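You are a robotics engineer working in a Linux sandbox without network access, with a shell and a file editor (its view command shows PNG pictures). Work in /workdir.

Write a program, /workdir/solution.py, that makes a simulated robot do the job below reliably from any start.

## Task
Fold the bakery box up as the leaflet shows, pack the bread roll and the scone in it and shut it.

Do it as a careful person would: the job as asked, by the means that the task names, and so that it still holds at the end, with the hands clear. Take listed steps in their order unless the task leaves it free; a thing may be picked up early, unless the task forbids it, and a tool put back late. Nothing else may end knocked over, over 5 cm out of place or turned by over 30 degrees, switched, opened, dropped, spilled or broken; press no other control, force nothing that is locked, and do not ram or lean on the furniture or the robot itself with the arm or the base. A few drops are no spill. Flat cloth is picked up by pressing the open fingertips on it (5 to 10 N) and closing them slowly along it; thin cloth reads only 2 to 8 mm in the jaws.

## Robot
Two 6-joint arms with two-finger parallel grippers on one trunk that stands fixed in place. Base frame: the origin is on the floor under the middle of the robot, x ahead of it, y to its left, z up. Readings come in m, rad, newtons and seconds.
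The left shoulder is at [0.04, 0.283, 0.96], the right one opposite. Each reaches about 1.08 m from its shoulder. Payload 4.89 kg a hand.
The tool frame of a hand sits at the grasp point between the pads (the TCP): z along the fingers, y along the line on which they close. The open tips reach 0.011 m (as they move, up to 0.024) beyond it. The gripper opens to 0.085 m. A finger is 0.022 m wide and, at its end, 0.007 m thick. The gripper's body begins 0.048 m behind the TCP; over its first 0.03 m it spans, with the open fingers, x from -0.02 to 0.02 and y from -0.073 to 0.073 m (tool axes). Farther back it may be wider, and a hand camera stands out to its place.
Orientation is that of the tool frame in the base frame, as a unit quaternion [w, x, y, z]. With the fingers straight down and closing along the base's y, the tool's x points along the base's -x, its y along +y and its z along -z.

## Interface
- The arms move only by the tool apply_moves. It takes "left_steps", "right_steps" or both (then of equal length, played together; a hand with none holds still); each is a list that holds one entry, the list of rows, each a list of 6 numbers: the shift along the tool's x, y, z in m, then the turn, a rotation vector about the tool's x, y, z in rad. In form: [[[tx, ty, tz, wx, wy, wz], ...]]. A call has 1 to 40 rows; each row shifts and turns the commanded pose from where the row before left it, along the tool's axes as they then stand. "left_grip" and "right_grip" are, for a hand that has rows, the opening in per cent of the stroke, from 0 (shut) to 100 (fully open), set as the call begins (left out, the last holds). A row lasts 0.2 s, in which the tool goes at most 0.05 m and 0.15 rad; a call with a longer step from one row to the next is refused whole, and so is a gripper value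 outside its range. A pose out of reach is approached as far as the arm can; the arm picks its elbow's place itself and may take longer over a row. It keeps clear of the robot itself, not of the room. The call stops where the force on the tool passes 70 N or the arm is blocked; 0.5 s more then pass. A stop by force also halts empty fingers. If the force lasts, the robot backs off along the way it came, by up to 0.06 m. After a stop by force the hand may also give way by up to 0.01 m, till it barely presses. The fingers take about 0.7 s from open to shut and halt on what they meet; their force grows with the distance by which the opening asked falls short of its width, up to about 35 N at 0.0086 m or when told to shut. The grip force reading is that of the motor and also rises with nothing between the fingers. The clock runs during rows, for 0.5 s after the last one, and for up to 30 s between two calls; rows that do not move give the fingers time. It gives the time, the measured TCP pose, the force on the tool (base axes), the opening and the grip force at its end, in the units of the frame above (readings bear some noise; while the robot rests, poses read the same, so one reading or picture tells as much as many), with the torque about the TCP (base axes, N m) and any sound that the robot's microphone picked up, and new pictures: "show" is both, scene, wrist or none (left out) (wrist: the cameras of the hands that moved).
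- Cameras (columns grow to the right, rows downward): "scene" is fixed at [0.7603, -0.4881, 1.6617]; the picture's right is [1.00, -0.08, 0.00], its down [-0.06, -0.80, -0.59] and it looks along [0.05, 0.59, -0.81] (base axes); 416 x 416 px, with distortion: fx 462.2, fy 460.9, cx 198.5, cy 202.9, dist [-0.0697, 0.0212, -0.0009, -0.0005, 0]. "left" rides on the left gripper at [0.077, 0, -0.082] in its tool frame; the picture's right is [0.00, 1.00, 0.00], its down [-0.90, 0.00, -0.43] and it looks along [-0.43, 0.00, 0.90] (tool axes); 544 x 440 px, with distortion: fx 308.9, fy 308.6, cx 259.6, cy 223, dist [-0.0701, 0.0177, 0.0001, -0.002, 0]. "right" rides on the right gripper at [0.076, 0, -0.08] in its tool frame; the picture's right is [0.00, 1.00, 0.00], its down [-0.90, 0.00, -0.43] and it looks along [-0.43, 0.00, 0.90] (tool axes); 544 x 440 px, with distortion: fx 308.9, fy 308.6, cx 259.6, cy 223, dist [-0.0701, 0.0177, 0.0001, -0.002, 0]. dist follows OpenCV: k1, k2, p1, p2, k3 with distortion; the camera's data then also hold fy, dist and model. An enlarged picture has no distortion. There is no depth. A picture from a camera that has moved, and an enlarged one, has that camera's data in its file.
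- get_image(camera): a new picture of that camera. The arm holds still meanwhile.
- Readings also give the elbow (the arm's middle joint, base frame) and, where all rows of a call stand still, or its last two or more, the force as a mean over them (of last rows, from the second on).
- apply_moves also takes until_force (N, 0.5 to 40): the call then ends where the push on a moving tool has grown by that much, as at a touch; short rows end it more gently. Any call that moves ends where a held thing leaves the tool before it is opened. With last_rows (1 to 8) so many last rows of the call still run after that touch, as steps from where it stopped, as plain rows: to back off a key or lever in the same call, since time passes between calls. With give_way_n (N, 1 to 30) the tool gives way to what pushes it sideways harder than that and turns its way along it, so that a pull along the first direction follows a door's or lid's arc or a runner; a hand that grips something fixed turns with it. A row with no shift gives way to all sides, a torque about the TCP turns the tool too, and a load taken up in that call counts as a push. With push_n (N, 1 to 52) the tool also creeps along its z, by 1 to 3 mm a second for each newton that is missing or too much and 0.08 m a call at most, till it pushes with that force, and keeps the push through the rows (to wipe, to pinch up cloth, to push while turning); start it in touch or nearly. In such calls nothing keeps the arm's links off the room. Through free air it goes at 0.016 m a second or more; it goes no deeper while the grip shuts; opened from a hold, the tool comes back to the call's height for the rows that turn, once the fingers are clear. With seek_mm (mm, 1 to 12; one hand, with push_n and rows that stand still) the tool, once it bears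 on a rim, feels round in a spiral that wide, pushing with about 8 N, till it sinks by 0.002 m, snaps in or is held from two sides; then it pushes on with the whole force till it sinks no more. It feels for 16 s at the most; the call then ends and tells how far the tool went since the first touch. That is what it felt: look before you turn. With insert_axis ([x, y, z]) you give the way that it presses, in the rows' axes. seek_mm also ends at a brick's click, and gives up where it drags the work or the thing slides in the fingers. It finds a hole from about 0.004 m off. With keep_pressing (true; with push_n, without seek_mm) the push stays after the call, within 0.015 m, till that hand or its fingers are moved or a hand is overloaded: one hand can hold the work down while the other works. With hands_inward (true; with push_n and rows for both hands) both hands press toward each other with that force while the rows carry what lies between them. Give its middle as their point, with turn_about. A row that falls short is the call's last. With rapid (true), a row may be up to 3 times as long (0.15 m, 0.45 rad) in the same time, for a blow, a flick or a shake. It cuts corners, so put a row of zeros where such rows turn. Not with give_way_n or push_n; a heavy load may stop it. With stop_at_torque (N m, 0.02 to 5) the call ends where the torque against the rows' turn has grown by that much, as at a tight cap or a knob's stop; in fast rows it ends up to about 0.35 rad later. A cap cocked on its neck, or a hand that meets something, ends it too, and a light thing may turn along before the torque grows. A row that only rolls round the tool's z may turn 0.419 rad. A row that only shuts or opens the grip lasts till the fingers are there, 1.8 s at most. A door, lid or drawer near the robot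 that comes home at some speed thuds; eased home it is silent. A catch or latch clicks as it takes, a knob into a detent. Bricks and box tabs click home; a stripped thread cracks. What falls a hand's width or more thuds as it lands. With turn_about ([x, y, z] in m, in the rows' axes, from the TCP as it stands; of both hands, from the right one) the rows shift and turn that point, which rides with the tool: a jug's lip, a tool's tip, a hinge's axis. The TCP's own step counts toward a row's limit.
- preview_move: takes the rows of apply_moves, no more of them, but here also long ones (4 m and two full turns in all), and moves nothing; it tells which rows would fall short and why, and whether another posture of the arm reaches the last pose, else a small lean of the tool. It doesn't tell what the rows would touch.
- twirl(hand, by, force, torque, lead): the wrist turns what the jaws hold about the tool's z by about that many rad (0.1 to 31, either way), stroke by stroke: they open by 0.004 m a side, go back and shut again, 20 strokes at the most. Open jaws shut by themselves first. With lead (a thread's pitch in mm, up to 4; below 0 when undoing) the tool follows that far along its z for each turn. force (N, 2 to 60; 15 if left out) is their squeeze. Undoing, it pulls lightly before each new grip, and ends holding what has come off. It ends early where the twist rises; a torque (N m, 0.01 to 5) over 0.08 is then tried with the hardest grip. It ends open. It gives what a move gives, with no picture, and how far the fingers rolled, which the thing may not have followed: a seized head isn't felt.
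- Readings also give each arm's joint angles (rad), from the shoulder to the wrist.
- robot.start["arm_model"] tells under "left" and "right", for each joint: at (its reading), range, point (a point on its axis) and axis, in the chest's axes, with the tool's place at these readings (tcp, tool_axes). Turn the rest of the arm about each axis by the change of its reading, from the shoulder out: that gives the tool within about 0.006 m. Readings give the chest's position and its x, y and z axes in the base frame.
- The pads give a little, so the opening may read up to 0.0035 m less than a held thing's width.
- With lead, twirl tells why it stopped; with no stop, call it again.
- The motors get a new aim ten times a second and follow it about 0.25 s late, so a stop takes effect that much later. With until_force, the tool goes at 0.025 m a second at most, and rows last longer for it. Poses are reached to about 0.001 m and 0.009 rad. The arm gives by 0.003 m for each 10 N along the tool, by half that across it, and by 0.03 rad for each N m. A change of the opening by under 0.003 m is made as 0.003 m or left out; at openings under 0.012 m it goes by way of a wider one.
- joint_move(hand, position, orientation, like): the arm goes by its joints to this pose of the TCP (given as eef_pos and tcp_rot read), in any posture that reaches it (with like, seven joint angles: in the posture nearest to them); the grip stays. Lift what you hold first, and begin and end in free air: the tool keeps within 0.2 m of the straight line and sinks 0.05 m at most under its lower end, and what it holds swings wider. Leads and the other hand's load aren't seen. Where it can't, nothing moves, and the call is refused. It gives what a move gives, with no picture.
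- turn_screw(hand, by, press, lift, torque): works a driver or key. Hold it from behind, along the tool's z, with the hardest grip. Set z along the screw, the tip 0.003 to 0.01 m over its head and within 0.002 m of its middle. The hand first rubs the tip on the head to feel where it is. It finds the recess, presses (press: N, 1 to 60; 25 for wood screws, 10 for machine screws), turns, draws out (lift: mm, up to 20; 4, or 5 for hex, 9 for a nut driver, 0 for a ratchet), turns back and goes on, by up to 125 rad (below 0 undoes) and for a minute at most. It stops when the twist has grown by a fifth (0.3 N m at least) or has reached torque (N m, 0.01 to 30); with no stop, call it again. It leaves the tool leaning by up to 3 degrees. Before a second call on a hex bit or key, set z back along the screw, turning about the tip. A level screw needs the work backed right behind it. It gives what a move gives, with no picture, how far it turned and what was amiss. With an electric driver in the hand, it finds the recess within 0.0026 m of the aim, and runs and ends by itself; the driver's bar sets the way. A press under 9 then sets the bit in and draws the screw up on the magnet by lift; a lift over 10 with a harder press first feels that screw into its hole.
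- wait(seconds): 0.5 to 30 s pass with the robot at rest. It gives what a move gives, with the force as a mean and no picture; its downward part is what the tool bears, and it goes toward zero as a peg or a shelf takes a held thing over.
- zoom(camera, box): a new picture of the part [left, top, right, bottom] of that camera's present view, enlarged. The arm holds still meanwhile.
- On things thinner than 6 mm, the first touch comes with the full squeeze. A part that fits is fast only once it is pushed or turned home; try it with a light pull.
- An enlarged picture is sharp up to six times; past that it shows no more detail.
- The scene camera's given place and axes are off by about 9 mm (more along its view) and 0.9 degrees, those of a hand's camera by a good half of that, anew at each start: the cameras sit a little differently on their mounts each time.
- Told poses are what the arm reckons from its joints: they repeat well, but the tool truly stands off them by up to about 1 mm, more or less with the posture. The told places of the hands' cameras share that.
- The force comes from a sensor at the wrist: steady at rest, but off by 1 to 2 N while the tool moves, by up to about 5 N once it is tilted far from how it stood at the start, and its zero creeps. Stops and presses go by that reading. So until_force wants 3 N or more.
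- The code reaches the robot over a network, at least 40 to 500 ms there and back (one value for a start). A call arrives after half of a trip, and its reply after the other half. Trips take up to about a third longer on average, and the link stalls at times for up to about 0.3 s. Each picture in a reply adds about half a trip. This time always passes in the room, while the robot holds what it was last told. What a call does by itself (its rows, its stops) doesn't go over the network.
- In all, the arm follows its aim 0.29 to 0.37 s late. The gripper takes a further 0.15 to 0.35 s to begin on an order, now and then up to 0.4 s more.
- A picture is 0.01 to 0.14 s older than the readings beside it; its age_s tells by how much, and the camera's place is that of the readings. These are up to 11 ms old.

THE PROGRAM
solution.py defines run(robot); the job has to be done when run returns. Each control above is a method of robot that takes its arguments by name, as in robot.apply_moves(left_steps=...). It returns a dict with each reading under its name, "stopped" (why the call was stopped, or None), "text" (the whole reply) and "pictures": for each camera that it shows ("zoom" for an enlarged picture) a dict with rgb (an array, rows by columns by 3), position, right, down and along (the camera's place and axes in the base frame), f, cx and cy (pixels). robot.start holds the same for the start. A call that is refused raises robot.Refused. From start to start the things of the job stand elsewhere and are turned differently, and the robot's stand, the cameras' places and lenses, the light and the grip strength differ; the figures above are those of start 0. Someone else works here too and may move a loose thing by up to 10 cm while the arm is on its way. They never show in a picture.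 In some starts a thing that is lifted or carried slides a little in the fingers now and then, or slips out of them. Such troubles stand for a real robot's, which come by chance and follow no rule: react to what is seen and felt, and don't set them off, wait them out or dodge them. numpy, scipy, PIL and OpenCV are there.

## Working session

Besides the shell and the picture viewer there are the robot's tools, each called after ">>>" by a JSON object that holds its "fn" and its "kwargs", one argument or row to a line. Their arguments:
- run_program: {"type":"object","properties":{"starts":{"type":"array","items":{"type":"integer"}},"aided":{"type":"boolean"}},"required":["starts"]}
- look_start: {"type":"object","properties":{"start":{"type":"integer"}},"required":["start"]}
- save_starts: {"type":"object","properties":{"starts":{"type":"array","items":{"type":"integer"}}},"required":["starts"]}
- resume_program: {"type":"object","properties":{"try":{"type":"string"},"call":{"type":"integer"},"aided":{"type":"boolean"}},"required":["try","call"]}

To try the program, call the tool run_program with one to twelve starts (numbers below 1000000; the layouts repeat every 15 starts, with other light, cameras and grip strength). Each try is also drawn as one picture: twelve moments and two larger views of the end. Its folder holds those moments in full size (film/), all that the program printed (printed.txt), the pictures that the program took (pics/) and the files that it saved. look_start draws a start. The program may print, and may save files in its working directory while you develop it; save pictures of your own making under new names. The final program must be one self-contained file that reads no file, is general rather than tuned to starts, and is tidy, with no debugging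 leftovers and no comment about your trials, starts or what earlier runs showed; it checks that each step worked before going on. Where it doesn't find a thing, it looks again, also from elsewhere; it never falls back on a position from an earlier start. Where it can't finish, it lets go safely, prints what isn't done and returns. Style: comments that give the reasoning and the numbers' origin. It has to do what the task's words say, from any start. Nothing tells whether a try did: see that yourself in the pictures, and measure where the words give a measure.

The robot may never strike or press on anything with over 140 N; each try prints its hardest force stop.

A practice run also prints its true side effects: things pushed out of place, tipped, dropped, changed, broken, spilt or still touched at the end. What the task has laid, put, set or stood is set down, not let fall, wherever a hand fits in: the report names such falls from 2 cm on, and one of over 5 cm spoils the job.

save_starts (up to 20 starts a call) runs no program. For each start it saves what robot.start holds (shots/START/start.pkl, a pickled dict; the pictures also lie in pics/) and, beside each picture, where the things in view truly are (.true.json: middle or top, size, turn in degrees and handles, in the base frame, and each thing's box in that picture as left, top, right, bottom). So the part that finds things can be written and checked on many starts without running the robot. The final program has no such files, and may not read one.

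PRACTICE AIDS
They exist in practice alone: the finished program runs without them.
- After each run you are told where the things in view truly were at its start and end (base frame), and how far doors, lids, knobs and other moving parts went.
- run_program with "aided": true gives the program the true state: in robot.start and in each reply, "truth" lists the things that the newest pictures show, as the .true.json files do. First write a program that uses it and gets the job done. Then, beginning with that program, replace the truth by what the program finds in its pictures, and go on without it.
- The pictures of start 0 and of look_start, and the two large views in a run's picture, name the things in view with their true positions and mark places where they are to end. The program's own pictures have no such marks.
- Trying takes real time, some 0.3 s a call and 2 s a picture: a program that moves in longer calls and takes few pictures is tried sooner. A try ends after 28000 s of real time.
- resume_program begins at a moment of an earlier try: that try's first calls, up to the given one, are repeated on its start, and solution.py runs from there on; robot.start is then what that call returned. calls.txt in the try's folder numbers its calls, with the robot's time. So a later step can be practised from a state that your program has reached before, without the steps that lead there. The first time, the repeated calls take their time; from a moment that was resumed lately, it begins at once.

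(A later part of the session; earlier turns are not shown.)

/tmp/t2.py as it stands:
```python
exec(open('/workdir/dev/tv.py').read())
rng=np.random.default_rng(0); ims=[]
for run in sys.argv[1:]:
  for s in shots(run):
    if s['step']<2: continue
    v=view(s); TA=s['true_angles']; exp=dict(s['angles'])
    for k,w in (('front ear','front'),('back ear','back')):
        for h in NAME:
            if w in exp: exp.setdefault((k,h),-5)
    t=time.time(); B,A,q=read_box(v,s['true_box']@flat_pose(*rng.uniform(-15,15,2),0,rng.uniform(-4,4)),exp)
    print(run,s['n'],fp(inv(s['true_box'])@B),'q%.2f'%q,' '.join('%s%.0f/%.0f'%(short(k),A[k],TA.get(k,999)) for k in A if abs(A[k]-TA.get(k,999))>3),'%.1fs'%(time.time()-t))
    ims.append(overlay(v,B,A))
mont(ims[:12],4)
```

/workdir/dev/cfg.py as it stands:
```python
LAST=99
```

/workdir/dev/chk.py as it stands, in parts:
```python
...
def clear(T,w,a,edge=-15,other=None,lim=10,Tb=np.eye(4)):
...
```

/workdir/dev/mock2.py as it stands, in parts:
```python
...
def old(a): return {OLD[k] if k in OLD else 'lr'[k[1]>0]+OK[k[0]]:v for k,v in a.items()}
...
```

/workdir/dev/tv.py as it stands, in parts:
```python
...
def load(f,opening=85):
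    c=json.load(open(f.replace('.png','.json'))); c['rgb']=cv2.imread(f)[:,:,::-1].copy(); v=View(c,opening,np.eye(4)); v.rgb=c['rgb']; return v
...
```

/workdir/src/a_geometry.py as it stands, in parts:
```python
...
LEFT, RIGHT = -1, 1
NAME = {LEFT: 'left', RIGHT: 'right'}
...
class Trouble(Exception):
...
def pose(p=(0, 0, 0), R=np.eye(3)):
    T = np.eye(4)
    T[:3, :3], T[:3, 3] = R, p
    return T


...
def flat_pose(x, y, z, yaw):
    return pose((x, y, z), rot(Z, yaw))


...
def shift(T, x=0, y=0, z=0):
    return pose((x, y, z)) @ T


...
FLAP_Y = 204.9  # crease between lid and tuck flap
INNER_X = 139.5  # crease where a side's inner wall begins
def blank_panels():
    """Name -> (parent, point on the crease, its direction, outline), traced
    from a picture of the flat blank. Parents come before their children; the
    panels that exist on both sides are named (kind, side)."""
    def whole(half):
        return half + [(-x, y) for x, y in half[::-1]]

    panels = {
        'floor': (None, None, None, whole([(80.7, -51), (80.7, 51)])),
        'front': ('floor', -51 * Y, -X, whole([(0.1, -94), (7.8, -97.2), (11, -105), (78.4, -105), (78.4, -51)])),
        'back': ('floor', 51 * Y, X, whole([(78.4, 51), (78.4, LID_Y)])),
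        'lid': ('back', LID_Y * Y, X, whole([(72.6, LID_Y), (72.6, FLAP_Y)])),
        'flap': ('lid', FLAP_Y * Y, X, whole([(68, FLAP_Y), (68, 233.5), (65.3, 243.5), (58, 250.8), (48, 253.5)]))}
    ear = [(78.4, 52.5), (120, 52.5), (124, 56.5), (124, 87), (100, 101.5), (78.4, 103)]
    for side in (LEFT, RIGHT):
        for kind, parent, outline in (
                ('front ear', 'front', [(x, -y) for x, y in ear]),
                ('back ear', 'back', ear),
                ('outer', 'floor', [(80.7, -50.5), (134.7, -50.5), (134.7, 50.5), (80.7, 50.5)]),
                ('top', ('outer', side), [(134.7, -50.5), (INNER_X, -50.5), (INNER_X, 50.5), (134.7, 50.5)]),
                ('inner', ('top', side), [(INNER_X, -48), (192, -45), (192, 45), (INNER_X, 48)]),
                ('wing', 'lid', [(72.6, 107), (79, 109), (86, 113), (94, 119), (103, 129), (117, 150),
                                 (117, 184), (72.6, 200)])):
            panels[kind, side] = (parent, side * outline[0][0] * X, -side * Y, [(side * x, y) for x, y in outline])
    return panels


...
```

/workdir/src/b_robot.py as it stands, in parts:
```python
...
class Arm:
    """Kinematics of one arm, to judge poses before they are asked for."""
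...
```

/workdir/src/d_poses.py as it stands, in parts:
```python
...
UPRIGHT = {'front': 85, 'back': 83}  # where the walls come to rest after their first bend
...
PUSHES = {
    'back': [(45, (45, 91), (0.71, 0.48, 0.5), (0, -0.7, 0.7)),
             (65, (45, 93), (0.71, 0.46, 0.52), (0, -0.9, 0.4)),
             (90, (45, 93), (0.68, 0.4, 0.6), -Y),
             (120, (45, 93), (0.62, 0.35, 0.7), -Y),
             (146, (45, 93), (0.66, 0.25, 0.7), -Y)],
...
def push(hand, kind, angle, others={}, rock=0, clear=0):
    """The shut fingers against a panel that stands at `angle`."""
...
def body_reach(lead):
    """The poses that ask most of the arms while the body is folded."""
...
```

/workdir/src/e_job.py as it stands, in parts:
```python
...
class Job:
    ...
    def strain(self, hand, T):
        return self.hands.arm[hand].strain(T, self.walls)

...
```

View /workdir/pics/m.png

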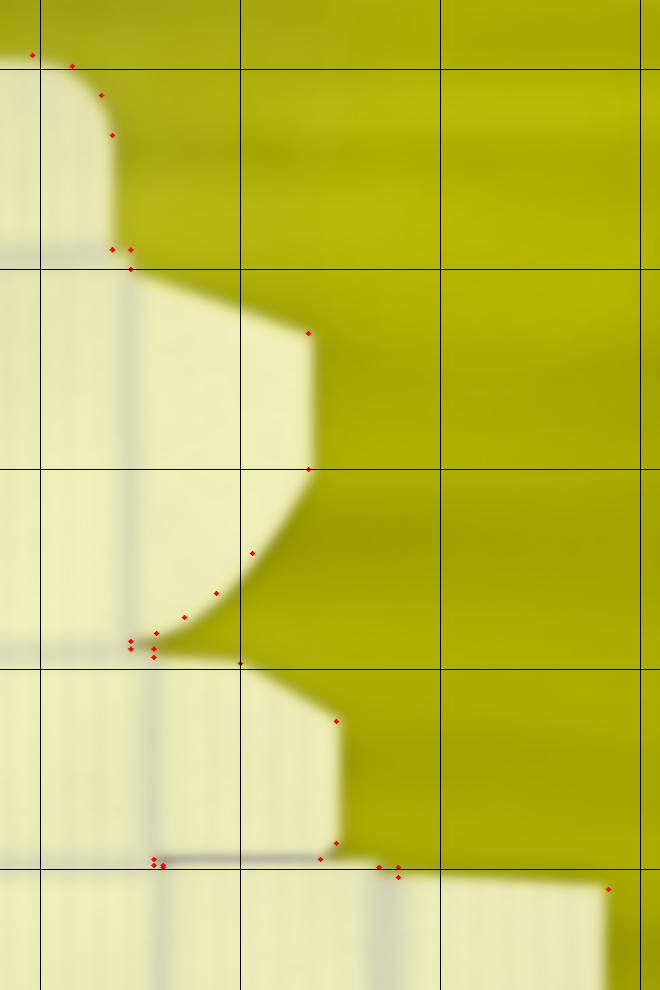

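```bash
cd /workdir; python3 - <<'E'
p='src/a_geometry.py'; s=open(p).read()
s=s.replace("whole([(68, FLAP_Y), (68, 233.5), (65.3, 243.5), (58, 250.8), (48, 253.5)])","whole([(68, FLAP_Y), (68, 232.7), (65.5, 242.7), (58, 250), (48, 252.7)])")
s=s.replace("[(78.4, 52.5), (120, 52.5), (124, 56.5), (124, 87), (100, 101.5), (78.4, 103)]","[(78.4, 53.3), (121, 53.3), (125, 57), (125, 87.7), (100, 102), (78.4, 103.3)]")
s=s.replace("[(80.7, -50.5), (134.7, -50.5), (134.7, 50.5), (80.7, 50.5)]","[(80.7, -52), (134.7, -52), (134.7, 52), (80.7, 52)]")
s=s.replace("[(134.7, -50.5), (INNER_X, -50.5), (INNER_X, 50.5), (134.7, 50.5)]","[(134.7, -49), (INNER_X, -49), (INNER_X, 49), (134.7, 49)]")
s=s.replace("[(INNER_X, -48), (192, -45), (192, 45), (INNER_X, 48)]","[(INNER_X, -48.7), (191.3, -45.8), (191.3, 45.8), (INNER_X, 48.7)]")
s=s.replace("""[(72.6, 107), (79, 109), (86, 113), (94, 119), (103, 129), (117, 150),
                                 (117, 184), (72.6, 200)]""","""[(72.6, 106.5), (81, 108.6), (88, 112), (95.7, 118), (106, 129.7), (118, 148.5),
                                 (118, 183.3), (72.6, 199)]""")
open(p,'w').write(s)
E
python3 /tmp/t2.py 037/14 | cut -c1-150
cat > /tmp/t5.py <<'E'
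import sys; sys.argv=['x']; exec(open('/workdir/dev/mock2.py').read())
st=pickle.load(open('/workdir/shots/14/start.pkl','rb')); A={h:Arm(st,h) for h in NAME}
SITES={'14':(flat_pose(425,13,740,-90),[(-Y,585)]),'1':(flat_pose(575,20,740,-90),[(-Y,585)]),'7':(flat_pose(625,20,740,-90),[(-Y,585)]),'9':(flat_pose(675,25,740,-90),[(-Y,585)]),'0':(flat_pose(670,13,740,-45),[]),'4':(flat_pose(667,72,740,-45),[])}
for L in ((0.72,0.2,0.66),(0.72,0.1,0.68),(0.72,0,0.69),(0.72,-0.1,0.69),(0.68,0,0.73),(0.56,-0.2,0.8)):
  for sx in (108,113):
    PUSHES['back ear'][0]=(0,(sx,64),L,-Y); o=''
    for n,(B,W) in SITES.items():
        e=lambda h:push(h,'back ear',0,UPRIGHT,clear=14)
        o+=' %s:%s'%(n,'/'.join('%.1f'%max(A[h].strain(B@T,W) for T in (e(h),shift(e(h),h*30),shift(e(h),h*30,0,60))) for h in NAME))
    c=''
    for b in (66,74,83,90):
        T=push(1,'back ear',0,{'back':74 if b==66 else b},clear=14); P=[shift(T,x,0,z) for x,z in ((30,60),(30,30),(30,0),(20,0),(10,0),(0,0))]
        m=min((x for Q in P for x in chk.clear(Q,0,old({'back':b,'lid':-16,('back ear',1):-7}),-25,None,30) if x[1]!='TABLE'),key=lambda x:x[0]); c+=' B%d %s'%(b,chk.say([m]))
    print(L,sx,o,'|',c)
E
python3 /tmp/t5.py
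```

```text
037/14 89 (-0.6 -0.1 y-0.3) q0.90  3.0s
037/14 106 (0.3 -0.3 y-0.1) q0.89  5.6s
037/14 132 (0.0 0.5 y-0.2) q0.89  5.4s
037/14 158 (0.2 -0.0 y0.1) q0.90  5.3s
037/14 189 (0.7 -0.3 y-0.6) q0.90  5.2s
037/14 193 (0.3 -0.2 y-0.6) q0.90 lfe86/90 lbe-9/-4 5.6s
(0.72, 0.2, 0.66) 108  14:0.0/0.0 1:0.0/0.0 7:0.0/0.0 9:0.0/0.0 0:0.0/10.0 4:0.0/10.0 |  B66 rlw:coup+ 3 B74 rlw:coup+ 5 B83 rlw:coup+ 7 B90 rbe:pad- 8
(0.72, 0.2, 0.66) 113  14:0.0/0.0 1:0.0/0.0 7:0.0/0.0 9:0.0/0.0 0:0.0/10.0 4:0.0/10.0 |  B66 rbe:pad+ 4 B74 rbe:pad+ 9 B83 rbe:pad+ 9 B90 rbe:pad+ 8
(0.72, 0.1, 0.68) 108  14:0.0/0.0 1:0.0/0.0 7:0.0/0.0 9:0.0/0.0 0:0.0/10.0 4:0.0/10.0 |  B66 rbe:pad+ 1 B74 rlw:coup+ 4 B83 rlw:coup+ 5 B90 rlw:coup+ 6
(0.72, 0.1, 0.68) 113  14:0.0/0.0 1:0.0/0.0 7:0.0/0.0 9:0.0/0.0 0:0.0/10.0 4:0.0/10.0 |  B66 rbe:pad+ 2 B74 rbe:pad+ 7 B83 rbe:pad+ 9 B90 rbe:pad- 8
(0.72, 0, 0.69) 108  14:0.0/0.0 1:0.0/0.0 7:0.0/0.0 9:0.0/0.0 0:0.0/10.0 4:0.0/10.0 |  B66 rbe:pad+ -1 B74 rbe:pad+ 3 B83 rlw:coup+ 5 B90 rlw:coup+ 5
(0.72, 0, 0.69) 113  14:0.0/0.0 1:0.0/0.0 7:0.0/0.0 9:0.0/0.0 0:0.0/10.0 4:0.0/10.0 |  B66 rbe:pad+ 0 B74 rbe:pad+ 4 B83 rbe:pad+ 7 B90 rbe:pad+ 8
(0.72, -0.1, 0.69) 108  14:0.0/0.0 1:0.0/0.0 7:0.0/0.0 9:0.0/0.0 0:0.0/2.2 4:0.0/10.0 |  B66 rbe:pad+ -3 B74 rbe:pad+ 0 B83 rbe:pad+ 3 B90 rlw:coup+ 4
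(0.72, -0.1, 0.69) 113  14:0.0/0.0 1:0.0/0.0 7:0.0/0.0 9:0.0/0.0 0:0.0/10.0 4:0.0/10.0 |  B66 rbe:pad+ -1 B74 rbe:pad+ 2 B83 rbe:pad+ 4 B90 rbe:pad+ 6
(0.68, 0, 0.73) 108  14:0.0/0.0 1:0.0/0.0 7:0.0/0.0 9:0.0/0.0 0:0.0/10.0 4:0.0/10.0 |  B66 rbe:pad+ -2 B74 rlw:coup+ -1 B83 rlw:coup+ -1 B90 rlw:coup+ -1
(0.68, 0, 0.73) 113  14:0.0/0.0 1:0.0/0.0 7:0.0/0.0 9:0.0/0.0 0:0.0/10.0 4:0.0/10.0 |  B66 rbe:pad+ -1 B74 rbe:pad+ 4 B83 rlw:coup+ 4 B90 rlw:coup+ 4
(0.56, -0.2, 0.8) 108  14:0.0/0.0 1:0.0/0.0 7:0.0/0.0 9:0.0/0.0 0:0.0/0.0 4:0.0/0.0 |  B66 rbe:pad+ -4 B74 rbe:pad+ -4 B83 rlw:mid+ -6 B90 rlw:coup+ -10
(0.56, -0.2, 0.8) 113  14:0.0/0.0 1:0.0/0.0 7:0.0/0.0 9:0.0/0.0 0:0.0/0.0 4:0.0/0.1 |  B66 rbe:pad+ -4 B74 rbe:pad+ -3 B83 rlw:mid+ -2 B90 rlw:coup+ -7
```

```bash
cd /workdir; cat > /tmp/t5.py <<'E'
import sys; sys.argv=['x']; exec(open('/workdir/dev/mock2.py').read())
st=pickle.load(open('/workdir/shots/14/start.pkl','rb')); A={h:Arm(st,h) for h in NAME}
SITES={'14':(flat_pose(425,13,740,-90),[(-Y,585)]),'9':(flat_pose(675,25,740,-90),[(-Y,585)]),'0':(flat_pose(670,13,740,-45),[]),'4':(flat_pose(667,72,740,-45),[])}
for L,cam in (((0.72,0.1,0.68),-Y),((0.55,0,0.83),X),((0.55,-0.1,0.83),X),((0.55,-0.2,0.81),X),((0.6,-0.2,0.77),X),((0.5,-0.15,0.85),X),((0.55,-0.15,0.82),(1,-.5,0))):
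    PUSHES['back ear'][0]=(0,(112,64),L,cam); o=''
    e=lambda h:push(h,'back ear',0,UPRIGHT,clear=14)
    for n,(B,W) in SITES.items():
        o+=' %s:%s'%(n,'/'.join('%.1f'%max(A[h].strain(B@T,W) for T in (e(h),shift(e(h),h*20),shift(e(h),h*20,0,60))) for h in NAME))
    c=''
    for b in (66,74,83,90):
        T=push(1,'back ear',0,{'back':74 if b==66 else b},clear=14); P=[shift(T,x,0,z) for x,z in ((20,100),(20,60),(20,30),(20,0),(10,0),(0,0))]
        m=min((x for Q in P for x in chk.clear(Q,0,old({'back':b,'lid':-16,('back ear',1):-7}),-25,None,30) if x[1]!='TABLE'),key=lambda x:x[0]); c+=' B%d %s'%(b,chk.say([m]))
    print(L,cam,o,'|',c)
PUSHES['back ear'][0]=(0,(110,64),(0.72,0.1,0.68),-Y)
for d in (458,498):
  for al in range(150,520,40):
    B=flat_pose(0,0,740,-45)@pose((al,d+25,0)); print(d,B[:2,3].round(),' '.join('LR'[h>0]+'%.1f'%A[h].strain(B@T) for h,T in body_reach(LEFT)+[(1,shift(e(1),20,0,60))]))
E
python3 /tmp/t5.py
```

```text
(0.72, 0.1, 0.68) [-0. -1. -0.]  14:0.0/0.0 9:0.0/0.0 0:0.0/10.0 4:0.0/10.0 |  B66 rbe:pad+ 2 B74 rbe:pad+ 6 B83 rbe:pad+ 9 B90 rbe:pad- 8
(0.55, 0, 0.83) [1. 0. 0.]  14:0.0/0.0 9:0.0/0.0 0:0.0/2.1 4:0.0/10.0 |  B66 rbe:back+ -1 B74 rbe:back+ 3 B83 rlw:pad- 5 B90 rlw:pad+ 5
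(0.55, -0.1, 0.83) [1. 0. 0.]  14:0.0/0.0 9:0.0/0.0 0:0.0/0.2 4:0.0/0.7 |  B66 rbe:back+ -3 B74 rbe:back+ 0 B83 rbe:back+ 4 B90 rlw:pad+ 6
(0.55, -0.2, 0.81) [1. 0. 0.]  14:0.0/0.0 9:0.0/0.0 0:0.0/0.0 4:0.0/0.0 |  B66 rbe:back+ -4 B74 rbe:back+ -2 B83 rbe:back+ 1 B90 rbe:back+ 4
(0.6, -0.2, 0.77) [1. 0. 0.]  14:0.0/0.0 9:0.0/0.0 0:0.0/0.0 4:0.0/0.1 |  B66 rbe:back+ -3 B74 rbe:back+ -0 B83 rbe:back+ 2 B90 rbe:back+ 4
(0.5, -0.15, 0.85) [1. 0. 0.]  14:0.0/0.0 9:0.0/0.0 0:0.0/0.0 4:0.0/0.1 |  B66 rbe:back+ -3 B74 rbe:back+ -2 B83 rbe:back+ 3 B90 rbe:back+ 5
(0.55, -0.15, 0.82) (1, -0.5, 0)  14:0.0/0.0 9:0.0/0.0 0:0.0/0.0 4:0.0/0.2 |  B66 rbe:back+ -4 B74 rbe:back+ 1 B83 rbe:back+ 4 B90 rbe:back+ 6
458 [448. 235.] R10.0 L0.4 L0.0 L0.5 L10.0 L10.0 R0.0 R0.0 R0.0 R0.0
458 [476. 207.] R10.0 L0.1 L0.0 L0.4 L1.0 L10.0 R0.0 R0.0 R0.0 R0.0
458 [504. 179.] R10.0 L0.0 L0.0 L0.3 L0.3 L10.0 R0.2 R0.0 R0.0 R0.0
458 [532. 151.] R10.0 L0.0 L0.0 L0.1 L0.0 L10.0 R0.6 R0.0 R0.0 R0.1
458 [561. 122.] R10.0 L0.0 L0.0 L0.0 L0.0 L10.0 R10.0 R0.0 R0.0 R0.5
458 [589.  94.] R10.0 L0.0 L0.0 L0.0 L0.0 L0.6 R10.0 R0.0 R0.0 R10.0
458 [617.  66.] R10.0 L0.0 L0.0 L0.0 L0.0 L0.1 R10.0 R0.0 R0.0 R10.0
458 [646.  37.] R10.0 L0.0 L0.0 L0.0 L0.0 L0.0 R10.0 R0.0 R0.0 R10.0
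458 [674.   9.] R10.0 L0.0 L0.0 L0.0 L0.0 L0.0 R10.0 R0.0 R0.0 R10.0
458 [702. -19.] R10.0 L0.0 L0.0 L0.0 L0.0 L0.0 R10.0 R0.0 R0.0 R10.0
498 [476. 264.] R10.0 L0.2 L0.0 L0.1 L10.0 L10.0 R0.8 R0.0 R0.0 R0.3
498 [504. 235.] R10.0 L0.0 L0.0 L0.1 L1.0 L10.0 R10.0 R0.0 R0.0 R0.6
498 [532. 207.] R10.0 L0.0 L0.0 L0.0 L0.3 L10.0 R10.0 R0.0 R0.0 R1.5
498 [561. 179.] R10.0 L0.0 L0.0 L0.0 L0.0 L10.0 R10.0 R0.0 R0.0 R10.0
498 [589. 151.] R10.0 L0.0 L0.0 L0.0 L0.0 L10.0 R10.0 R0.0 R0.0 R10.0
498 [617. 122.] R10.0 L0.0 L0.0 L0.0 L0.0 L0.4 R10.0 R0.0 R0.0 R10.0
498 [646.  94.] R10.0 L0.0 L0.0 L0.0 L0.0 L0.0 R10.0 R0.0 R0.0 R10.0
498 [674.  66.] R10.0 L0.0 L0.0 L0.0 L0.0 L0.0 R10.0 R0.0 R0.0 R10.0
498 [702.  37.] R10.0 L0.0 L0.0 L0.0 L0.0 L0.0 R10.0 R0.0 R0.0 R10.0
498 [730.   9.] R10.0 L0.0 L0.0 L0.0 L0.0 L0.0 R10.0 R0.0 R0.1 R10.0
```

```bash
cd /workdir; ls; wc -l src/* dev/*.py tools/*; cat mk.sh
```

```text
dev
mk.sh
pics
runs
shots
solution.py
src
start0
tools
   179 src/a_geometry.py
   179 src/b_robot.py
   309 src/c_vision.py
   163 src/d_poses.py
   550 src/e_job.py
     1 dev/cfg.py
   124 dev/chk.py
    36 dev/e1.py
    18 dev/e2.py
    25 dev/e3.py
    19 dev/e4.py
    16 dev/e5.py
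    25 dev/e6.py
    21 dev/e7.py
    60 dev/geo.py
    83 dev/hooks.py
   141 dev/lib.py
    25 dev/main.py
    45 dev/mock.py
    72 dev/mock2.py
   172 dev/ops.py
    36 dev/over.py
   125 dev/rt.py
    39 dev/sitescan.py
    26 dev/tv.py
    17 tools/cam.py
     8 tools/chroma.py
    12 tools/edge0.py
     8 tools/lay.py
    10 tools/mont.py
    12 tools/rectall.py
    21 tools/tr.py
  2577 total
#!/bin/bash
# ./mk.sh        -> development build (with hooks);  ./mk.sh final -> the plain program
cd /workdir
if [ "$1" = final ]; then cat src/[a-f]_*.py > solution.py; else
cat src/[a-e]_*.py > solution.py
J=$(cat src/[a-d]_*.py | wc -l); H=$(wc -l < solution.py)
echo "JOB_LINE, HOOK_LINE = $J, $H" >> solution.py
sed -e '/^exec(open(.\/workdir\/dev\/cfg.py/{r dev/cfg.py
d}' -e '/^exec(open(.\/workdir\/dev\/over.py/{r dev/over.py
d}' dev/hooks.py >> solution.py; fi
python3 -c "import solution" && echo built
```

```bash
cd /workdir; cat src/a_geometry.py src/b_robot.py
```

```text
"""Fold the bakery box, pack the bread roll and the scone in it and shut it.

Lengths are in mm and angles in degrees. The box frame has its origin on the
table under the middle of the box's floor, X to the box's right, Y toward the
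lid and Z up. A hand is LEFT or RIGHT, which is also the sign of X on its side,
so that one routine serves both sides.

Flat card can't be pinched off a table, so the blank is drawn to the table's
front edge, where a finger gets under it. A crease keeps only about 0.6 of the
angle at which it is held, so each panel is bent well past square and held
there for some seconds before the next one is started.
"""
import cv2
import numpy as np
from scipy.optimize import least_squares
from scipy.spatial.distance import cdist
from scipy.spatial.transform import Rotation

LEFT, RIGHT = -1, 1
NAME = {LEFT: 'left', RIGHT: 'right'}
DEG = np.pi / 180
X, Y, Z = np.eye(3)


class Trouble(Exception):
    """The job can't go on; the text says why."""


# ---------------------------------------------------------------- rigid motions

def unit(v):
    return np.asarray(v, float) / np.linalg.norm(v)


def pose(p=(0, 0, 0), R=np.eye(3)):
    T = np.eye(4)
    T[:3, :3], T[:3, 3] = R, p
    return T


def rot(axis, angle):
    return cv2.Rodrigues(unit(axis) * angle * DEG)[0]


def hinge(point, axis, angle):
    R = rot(axis, angle)
    return pose(point - R @ point, R)


def flat_pose(x, y, z, yaw):
    return pose((x, y, z), rot(Z, yaw))


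def yaw_of(T):
    return np.arctan2(T[1, 0], T[0, 0]) / DEG


def inv(T):
    return pose(-T[:3, :3].T @ T[:3, 3], T[:3, :3].T)


def carry(T, points):
    return np.asarray(points, float) @ T[:3, :3].T + T[:3, 3]


def shift(T, x=0, y=0, z=0):
    return pose((x, y, z)) @ T


def back_off(T, distance):
    """The tool pose T, drawn back along its fingers."""
    return T @ pose((0, 0, -distance))


def axes(z, x):
    """The rotation with this z axis and its x axis as near to x as may be."""
    z = unit(z)
    x = unit(x - z * np.dot(x, z))
    return np.stack([x, np.cross(z, x), z], 1)


def turn_between(A, B):
    return Rotation.from_matrix(A[:3, :3].T @ B[:3, :3]).as_rotvec()


def blend(A, B, t):
    return pose(A[:3, 3] * (1 - t) + B[:3, 3] * t, A[:3, :3] @ cv2.Rodrigues(turn_between(A, B) * t)[0])


def gap(A, B):
    """Distance and angle between two poses."""
    return np.linalg.norm(A[:3, 3] - B[:3, 3]), np.linalg.norm(turn_between(A, B)) / DEG


# -------------------------------------------------------------------- the blank

CARD = 1.5      # thickness of the card
WALL = 54       # height of the walls
LID_Y = 105.1   # crease between back wall and lid, on the flat blank
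FLAP_Y = 204.9  # crease between lid and tuck flap
INNER_X = 139.5  # crease where a side's inner wall begins


def blank_panels():
    """Name -> (parent, point on the crease, its direction, outline), traced
    from a picture of the flat blank. Parents come before their children; the
    panels that exist on both sides are named (kind, side)."""
    def whole(half):
        return half + [(-x, y) for x, y in half[::-1]]

    panels = {
        'floor': (None, None, None, whole([(80.7, -51), (80.7, 51)])),
        'front': ('floor', -51 * Y, -X, whole([(0.1, -94), (7.8, -97.2), (11, -105), (78.4, -105), (78.4, -51)])),
        'back': ('floor', 51 * Y, X, whole([(78.4, 51), (78.4, LID_Y)])),
        'lid': ('back', LID_Y * Y, X, whole([(72.6, LID_Y), (72.6, FLAP_Y)])),
        'flap': ('lid', FLAP_Y * Y, X, whole([(68, FLAP_Y), (68, 232.7), (65.5, 242.7), (58, 250), (48, 252.7)]))}
    ear = [(78.4, 53.3), (121, 53.3), (125, 57), (125, 87.7), (100, 102), (78.4, 103.3)]
    for side in (LEFT, RIGHT):
        for kind, parent, outline in (
                ('front ear', 'front', [(x, -y) for x, y in ear]),
                ('back ear', 'back', ear),
                ('outer', 'floor', [(80.7, -52), (134.7, -52), (134.7, 52), (80.7, 52)]),
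                ('top', ('outer', side), [(134.7, -49), (INNER_X, -49), (INNER_X, 49), (134.7, 49)]),
                ('inner', ('top', side), [(INNER_X, -48.7), (191.3, -45.8), (191.3, 45.8), (INNER_X, 48.7)]),
                ('wing', 'lid', [(72.6, 106.5), (81, 108.6), (88, 112), (95.7, 118), (106, 129.7), (118, 148.5),
                                 (118, 183.3), (72.6, 199)])):
            panels[kind, side] = (parent, side * outline[0][0] * X, -side * Y, [(side * x, y) for x, y in outline])
    return panels


PANELS = blank_panels()
OUTLINE = {name: np.c_[panel[3], np.zeros(len(panel[3]))] for name, panel in PANELS.items()}


def folded(angles):
    """Where each panel's flat coordinates lie in the box frame (z = 0 is the
    middle of the card, the outer face is below), for these crease angles."""
    place = {'floor': pose(CARD / 2 * Z)}
    for name, (parent, point, axis, _) in PANELS.items():
        if parent:
            place[name] = place[parent] @ hinge(point, axis, angles.get(name, 0))
    return place


def side_angles(side, outer, roll):
    """A side wall stood up by `outer`, its inner wall rolled over by `roll`."""
    return {('outer', side): outer, ('top', side): roll / 2, ('inner', side): roll / 2}


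# ------------------------------------------------------------------ the fingers

def tip_length(opening):
    """How far the tips reach beyond the TCP; the fingers swing on an arc."""
    return np.interp(opening, [0, 17, 34, 51, 68, 85], [24.2, 24.6, 23.4, 21, 17.2, 11.1])


def tip(point, R, opening=0, at=(0, 0, 0)):
    """Tool pose that puts the spot `at` of the fingertips' plane on `point`."""
    return pose(point - R @ (at + tip_length(opening) * Z), R)


def lean(side, body, camera=-Y):
    """Tool axes with the gripper's body lying toward `body` from the tips and
    its camera toward `camera`; both are given for the right side."""
    mirror = np.array([side, 1, 1])
    return axes(-mirror * body, mirror * camera)


def touch(panel, spot, R, opening=0, fingers=(-1, 1), clear=0):
    """Tool pose whose fingertip meets the outer face of a panel, over the flat
    point `spot`. A tip is 22 x 7 mm and thickens to 13 mm from 6 mm up."""
    corners = np.array([(a * x, f * (opening / 2 + y), z) for f in fingers for a in (-1, 1)
                        for x, y, z in ((11, 0, 0), (11, 7, 0), (7, 13, -6))])
    middle = np.mean(fingers) * (opening / 2 + 3.5) * Y
    depth = ((corners - middle) @ R.T @ panel[:3, 2]).max()
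    return tip(carry(panel, [*spot, -CARD / 2 - depth - clear]), R, opening, middle)


DOWN = lean(RIGHT, Z)  # fingers down, closing along X, camera on the side away from the lid


# --------------------------------------------------------------------- the arms

class Arm:
    """Kinematics of one arm, to judge poses before they are asked for."""
    JOINTS = [0, 1, 3, 4, 5, 6]  # the readings' third joint is fixed

    def __init__(self, start, hand):
        model, chest = start['arm_model'][NAME[hand]], np.array(start['chest position'])
        self.home, self.range = (np.array(model[key])[self.JOINTS] for key in ('at', 'range'))
        self.points = (np.array(model['point'])[self.JOINTS] + chest) * 1000
        self.axes = np.array([unit(axis) for axis in np.array(model['axis'])[self.JOINTS]])
        self.tool = pose((model['tcp'] + chest) * 1000, axes(model['tool_axes'][2], np.array(model['tool_axes'][0])))

    def forward(self, q):
        """The tool's pose, and the joints' places and axes, at the angles q."""
        M, points, directions = np.eye(4), [], []
        for point, axis, angle in zip(self.points, self.axes, q - self.home):
            M = M @ hinge(point, axis, angle / DEG)
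            points.append(carry(M, point))
            directions.append(M[:3, :3] @ axis)
        return M @ self.tool, np.array(points), np.array(directions)

    def solve(self, T):
        """Joint angles for a tool pose in the arm's starting posture, and what
        is missed (mm, with a turn counted at a lever of 300 mm)."""
        q = self.home.copy()
        for _ in range(40):
            now, points, directions = self.forward(q)
            miss = np.r_[T[:3, 3] - now[:3, 3], 300 * now[:3, :3] @ turn_between(now, T)]
            if np.linalg.norm(miss) < 0.2:
                break
            J = np.r_[np.cross(directions, now[:3, 3] - points).T, 300 * directions.T]
            step = J.T @ np.linalg.solve(J @ J.T + 100 * np.eye(6), miss)
            q += step * min(1, 0.5 / np.abs(step).max())
            q[:5] = np.clip(q[:5], *self.range[:5].T)
            q[5] = (q[5] + np.pi) % (2 * np.pi) - np.pi
        return q, np.linalg.norm(miss)

    def strain(self, T, walls=()):
        """0 for a comfortable pose, about 1 for one on the verge of failing:
        the elbow nearly straight or folded, the wrist near its end or its
        singular posture, or the forearm near the trunk or a wall."""
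        q, miss = self.solve(T)
        if miss > 1:
            return 10
        points = self.forward(q)[1][2:]
        # The robot keeps its wrists about 70 mm from the part of its trunk at x < 160, z < 780.
        trunk = np.hypot(np.maximum(points[:, 0] - 160, 0), np.maximum(points[:, 2] - 780, 0)).min()
        # The links and their housings reach 45 mm from the joints.
        room = min((offset - (points @ normal).max() - 45 for normal, offset in walls), default=np.inf)
        over = [(40 - q[2] / DEG) / 25, (q[2] / DEG - 150) / 14, (abs(q[5]) / DEG - 155) / 18,
                (0.55 - abs(np.sin(q[4]))) / 0.3, (110 - trunk) / 45, (60 - room) / 45]
        return np.sum(np.maximum(over, 0) ** 2)


class Hands:
    """Moves the hands through poses given in `frame` (the box's pose in the
    base frame) and keeps track of what they were last told."""

    def __init__(self, robot):
        self.robot = robot
        self.reading = robot.start
        self.arm = {hand: Arm(robot.start, hand) for hand in NAME}
        self.frame = np.eye(4)
        self.told = {hand: self.measured(hand) for hand in NAME}
        self.clicks = 0

    def note(self, reply):
        if 'left_eef_pos' in reply:
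            self.reading = reply
        self.clicks += 'click' in str(reply.get('heard'))
        return reply

    def measured(self, hand):
        w, x, y, z = self.reading[NAME[hand] + '_tcp_rot']
        return pose(np.array(self.reading[NAME[hand] + '_eef_pos']) * 1000,
                    Rotation.from_quat([x, y, z, w]).as_matrix())

    def at(self, hand):
        return inv(self.frame) @ self.measured(hand)

    def aim(self, hand):
        return inv(self.frame) @ self.told[hand]

    def force(self, hand):
        key = NAME[hand] + '_mean force'
        return self.frame[:3, :3].T @ self.reading.get(key, self.reading[NAME[hand] + '_contact_force'])

    def opening(self, hand):
        return self.reading[NAME[hand] + '_gripper_width'] * 1000

    def squeeze(self, hand):
        return self.reading[NAME[hand] + '_finger_force']

    def wait(self, seconds):
        self.note(self.robot.wait(seconds=seconds))

    def rows(self, paths, step, turn):
        """The hands' paths, cut into rows of at most `step` and `turn` that
        pass the waypoints together."""
        rows = {hand: [self.told[hand]] for hand in paths}
        for i in range(max(map(len, paths.values()))):
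            legs = {hand: (rows[hand][-1], path[min(i, len(path) - 1)]) for hand, path in paths.items()}
            count = int(max(np.max(np.divide(gap(*leg), (step, turn))) for leg in legs.values()) + 0.999) or 1
            for hand, leg in legs.items():
                rows[hand] += [blend(*leg, (k + 1) / count) for k in range(count)]
        return {hand: poses[1:] for hand, poses in rows.items()}

    def together(self, paths, step=40, turn=7.5, grips=None, rest=0, until=None, carrying=False):
        """Play {hand: poses}, then stand still for `rest` rows. Returns False
        where the move ends early, at a touch of `until` N or because what is
        being carried is lost."""
        paths = {hand: [self.frame @ T for T in path] for hand, path in paths.items()}
        rows = {hand: poses + poses[-1:] * rest for hand, poses in self.rows(paths, step, turn).items()}
        hitches = 0
        while any(rows.values()):
            call = {'until_force': until} if until else {}
            for hand, poses in rows.items():
                steps = [inv(A) @ B for A, B in zip([self.told[hand]] + poses, poses[:40])]
                call[NAME[hand] + '_steps'] = [[[*map(float, S[:3, 3] / 1000), *map(float, turn_between(np.eye(4), S))]
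                                                for S in steps]]
                if grips and hand in grips:
                    call[NAME[hand] + '_grip'] = float(np.clip(grips[hand] / 0.85, 0, 100))
                self.told[hand] = poses[:40][-1]
            stopped = self.note(self.robot.apply_moves(**call))['stopped']
            if not stopped:
                rows = {hand: poses[40:] for hand, poses in rows.items()}
                continue
            # A stop sets both hands' aims to where they stand.
            meant, self.told = self.told, {hand: self.measured(hand) for hand in NAME}
            let_go = 'left the tool' in stopped
            if (let_go and carrying) or (until and 'as much as was asked' in stopped):
                return False
            hitches += 1
            if not let_go or hitches > 3:
                raise Trouble(stopped)
            # Card that leaves the fingertips stops the call as well. That is meant to
            # happen, so go on from there, with the other hand pressing as before.
            done = int(stopped.split('row ')[1].split()[0]) - 1
            rows = self.rows({hand: rows[hand][done:] if hand in rows else [meant[hand]] for hand in NAME},
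                             step + 1, turn + 0.5)
        for hand in paths:
            distance, angle = gap(self.measured(hand), self.told[hand])
            if distance > 20 or angle > 10:
                self.told[hand] = self.measured(hand)
                raise Trouble(f'the {NAME[hand]} hand falls {distance:.0f} mm short of a pose')
        return True

    def go(self, hand, *path, grip=None, **how):
        return self.together({hand: path}, grips=None if grip is None else {hand: grip}, **how)

    def grip(self, hand, opening, **how):
        return self.go(hand, self.aim(hand), grip=opening, rest=5, **how)

    def rise(self, hand, height):
        if self.aim(hand)[2, 3] < height - 1:
            self.go(hand, shift(self.aim(hand), z=height - self.aim(hand)[2, 3]))

    def travel(self, hand, goal, **how):
        """Straight through free air. The tool turns as it would if the joints
        went evenly, so that the wrist never has to pass its end."""
        arm, start = self.arm[hand], self.aim(hand)
        q0 = np.array(self.reading[NAME[hand] + '_joint angles'])[Arm.JOINTS]
        q1, miss = arm.solve(self.frame @ goal)
        if miss > 1:
            raise Trouble(f'a pose is out of the {NAME[hand]} arm\'s reach')
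        count = int(np.abs(q1 - q0)[3:].max() / 0.5) + 1
        path = [pose(blend(start, goal, t)[:3, 3], self.frame[:3, :3].T @ arm.forward(q0 + (q1 - q0) * t)[0][:3, :3])
                for t in np.arange(1, count) / count]
        return self.go(hand, *path, goal, **how)

    def reach(self, hand, goal, height, **how):
        """Up to `height`, across and down to the goal."""
        self.rise(hand, height)
        self.travel(hand, shift(goal, z=max(0, height - goal[2, 3])), **how)
        if goal[2, 3] < height:
            self.go(hand, goal)
```

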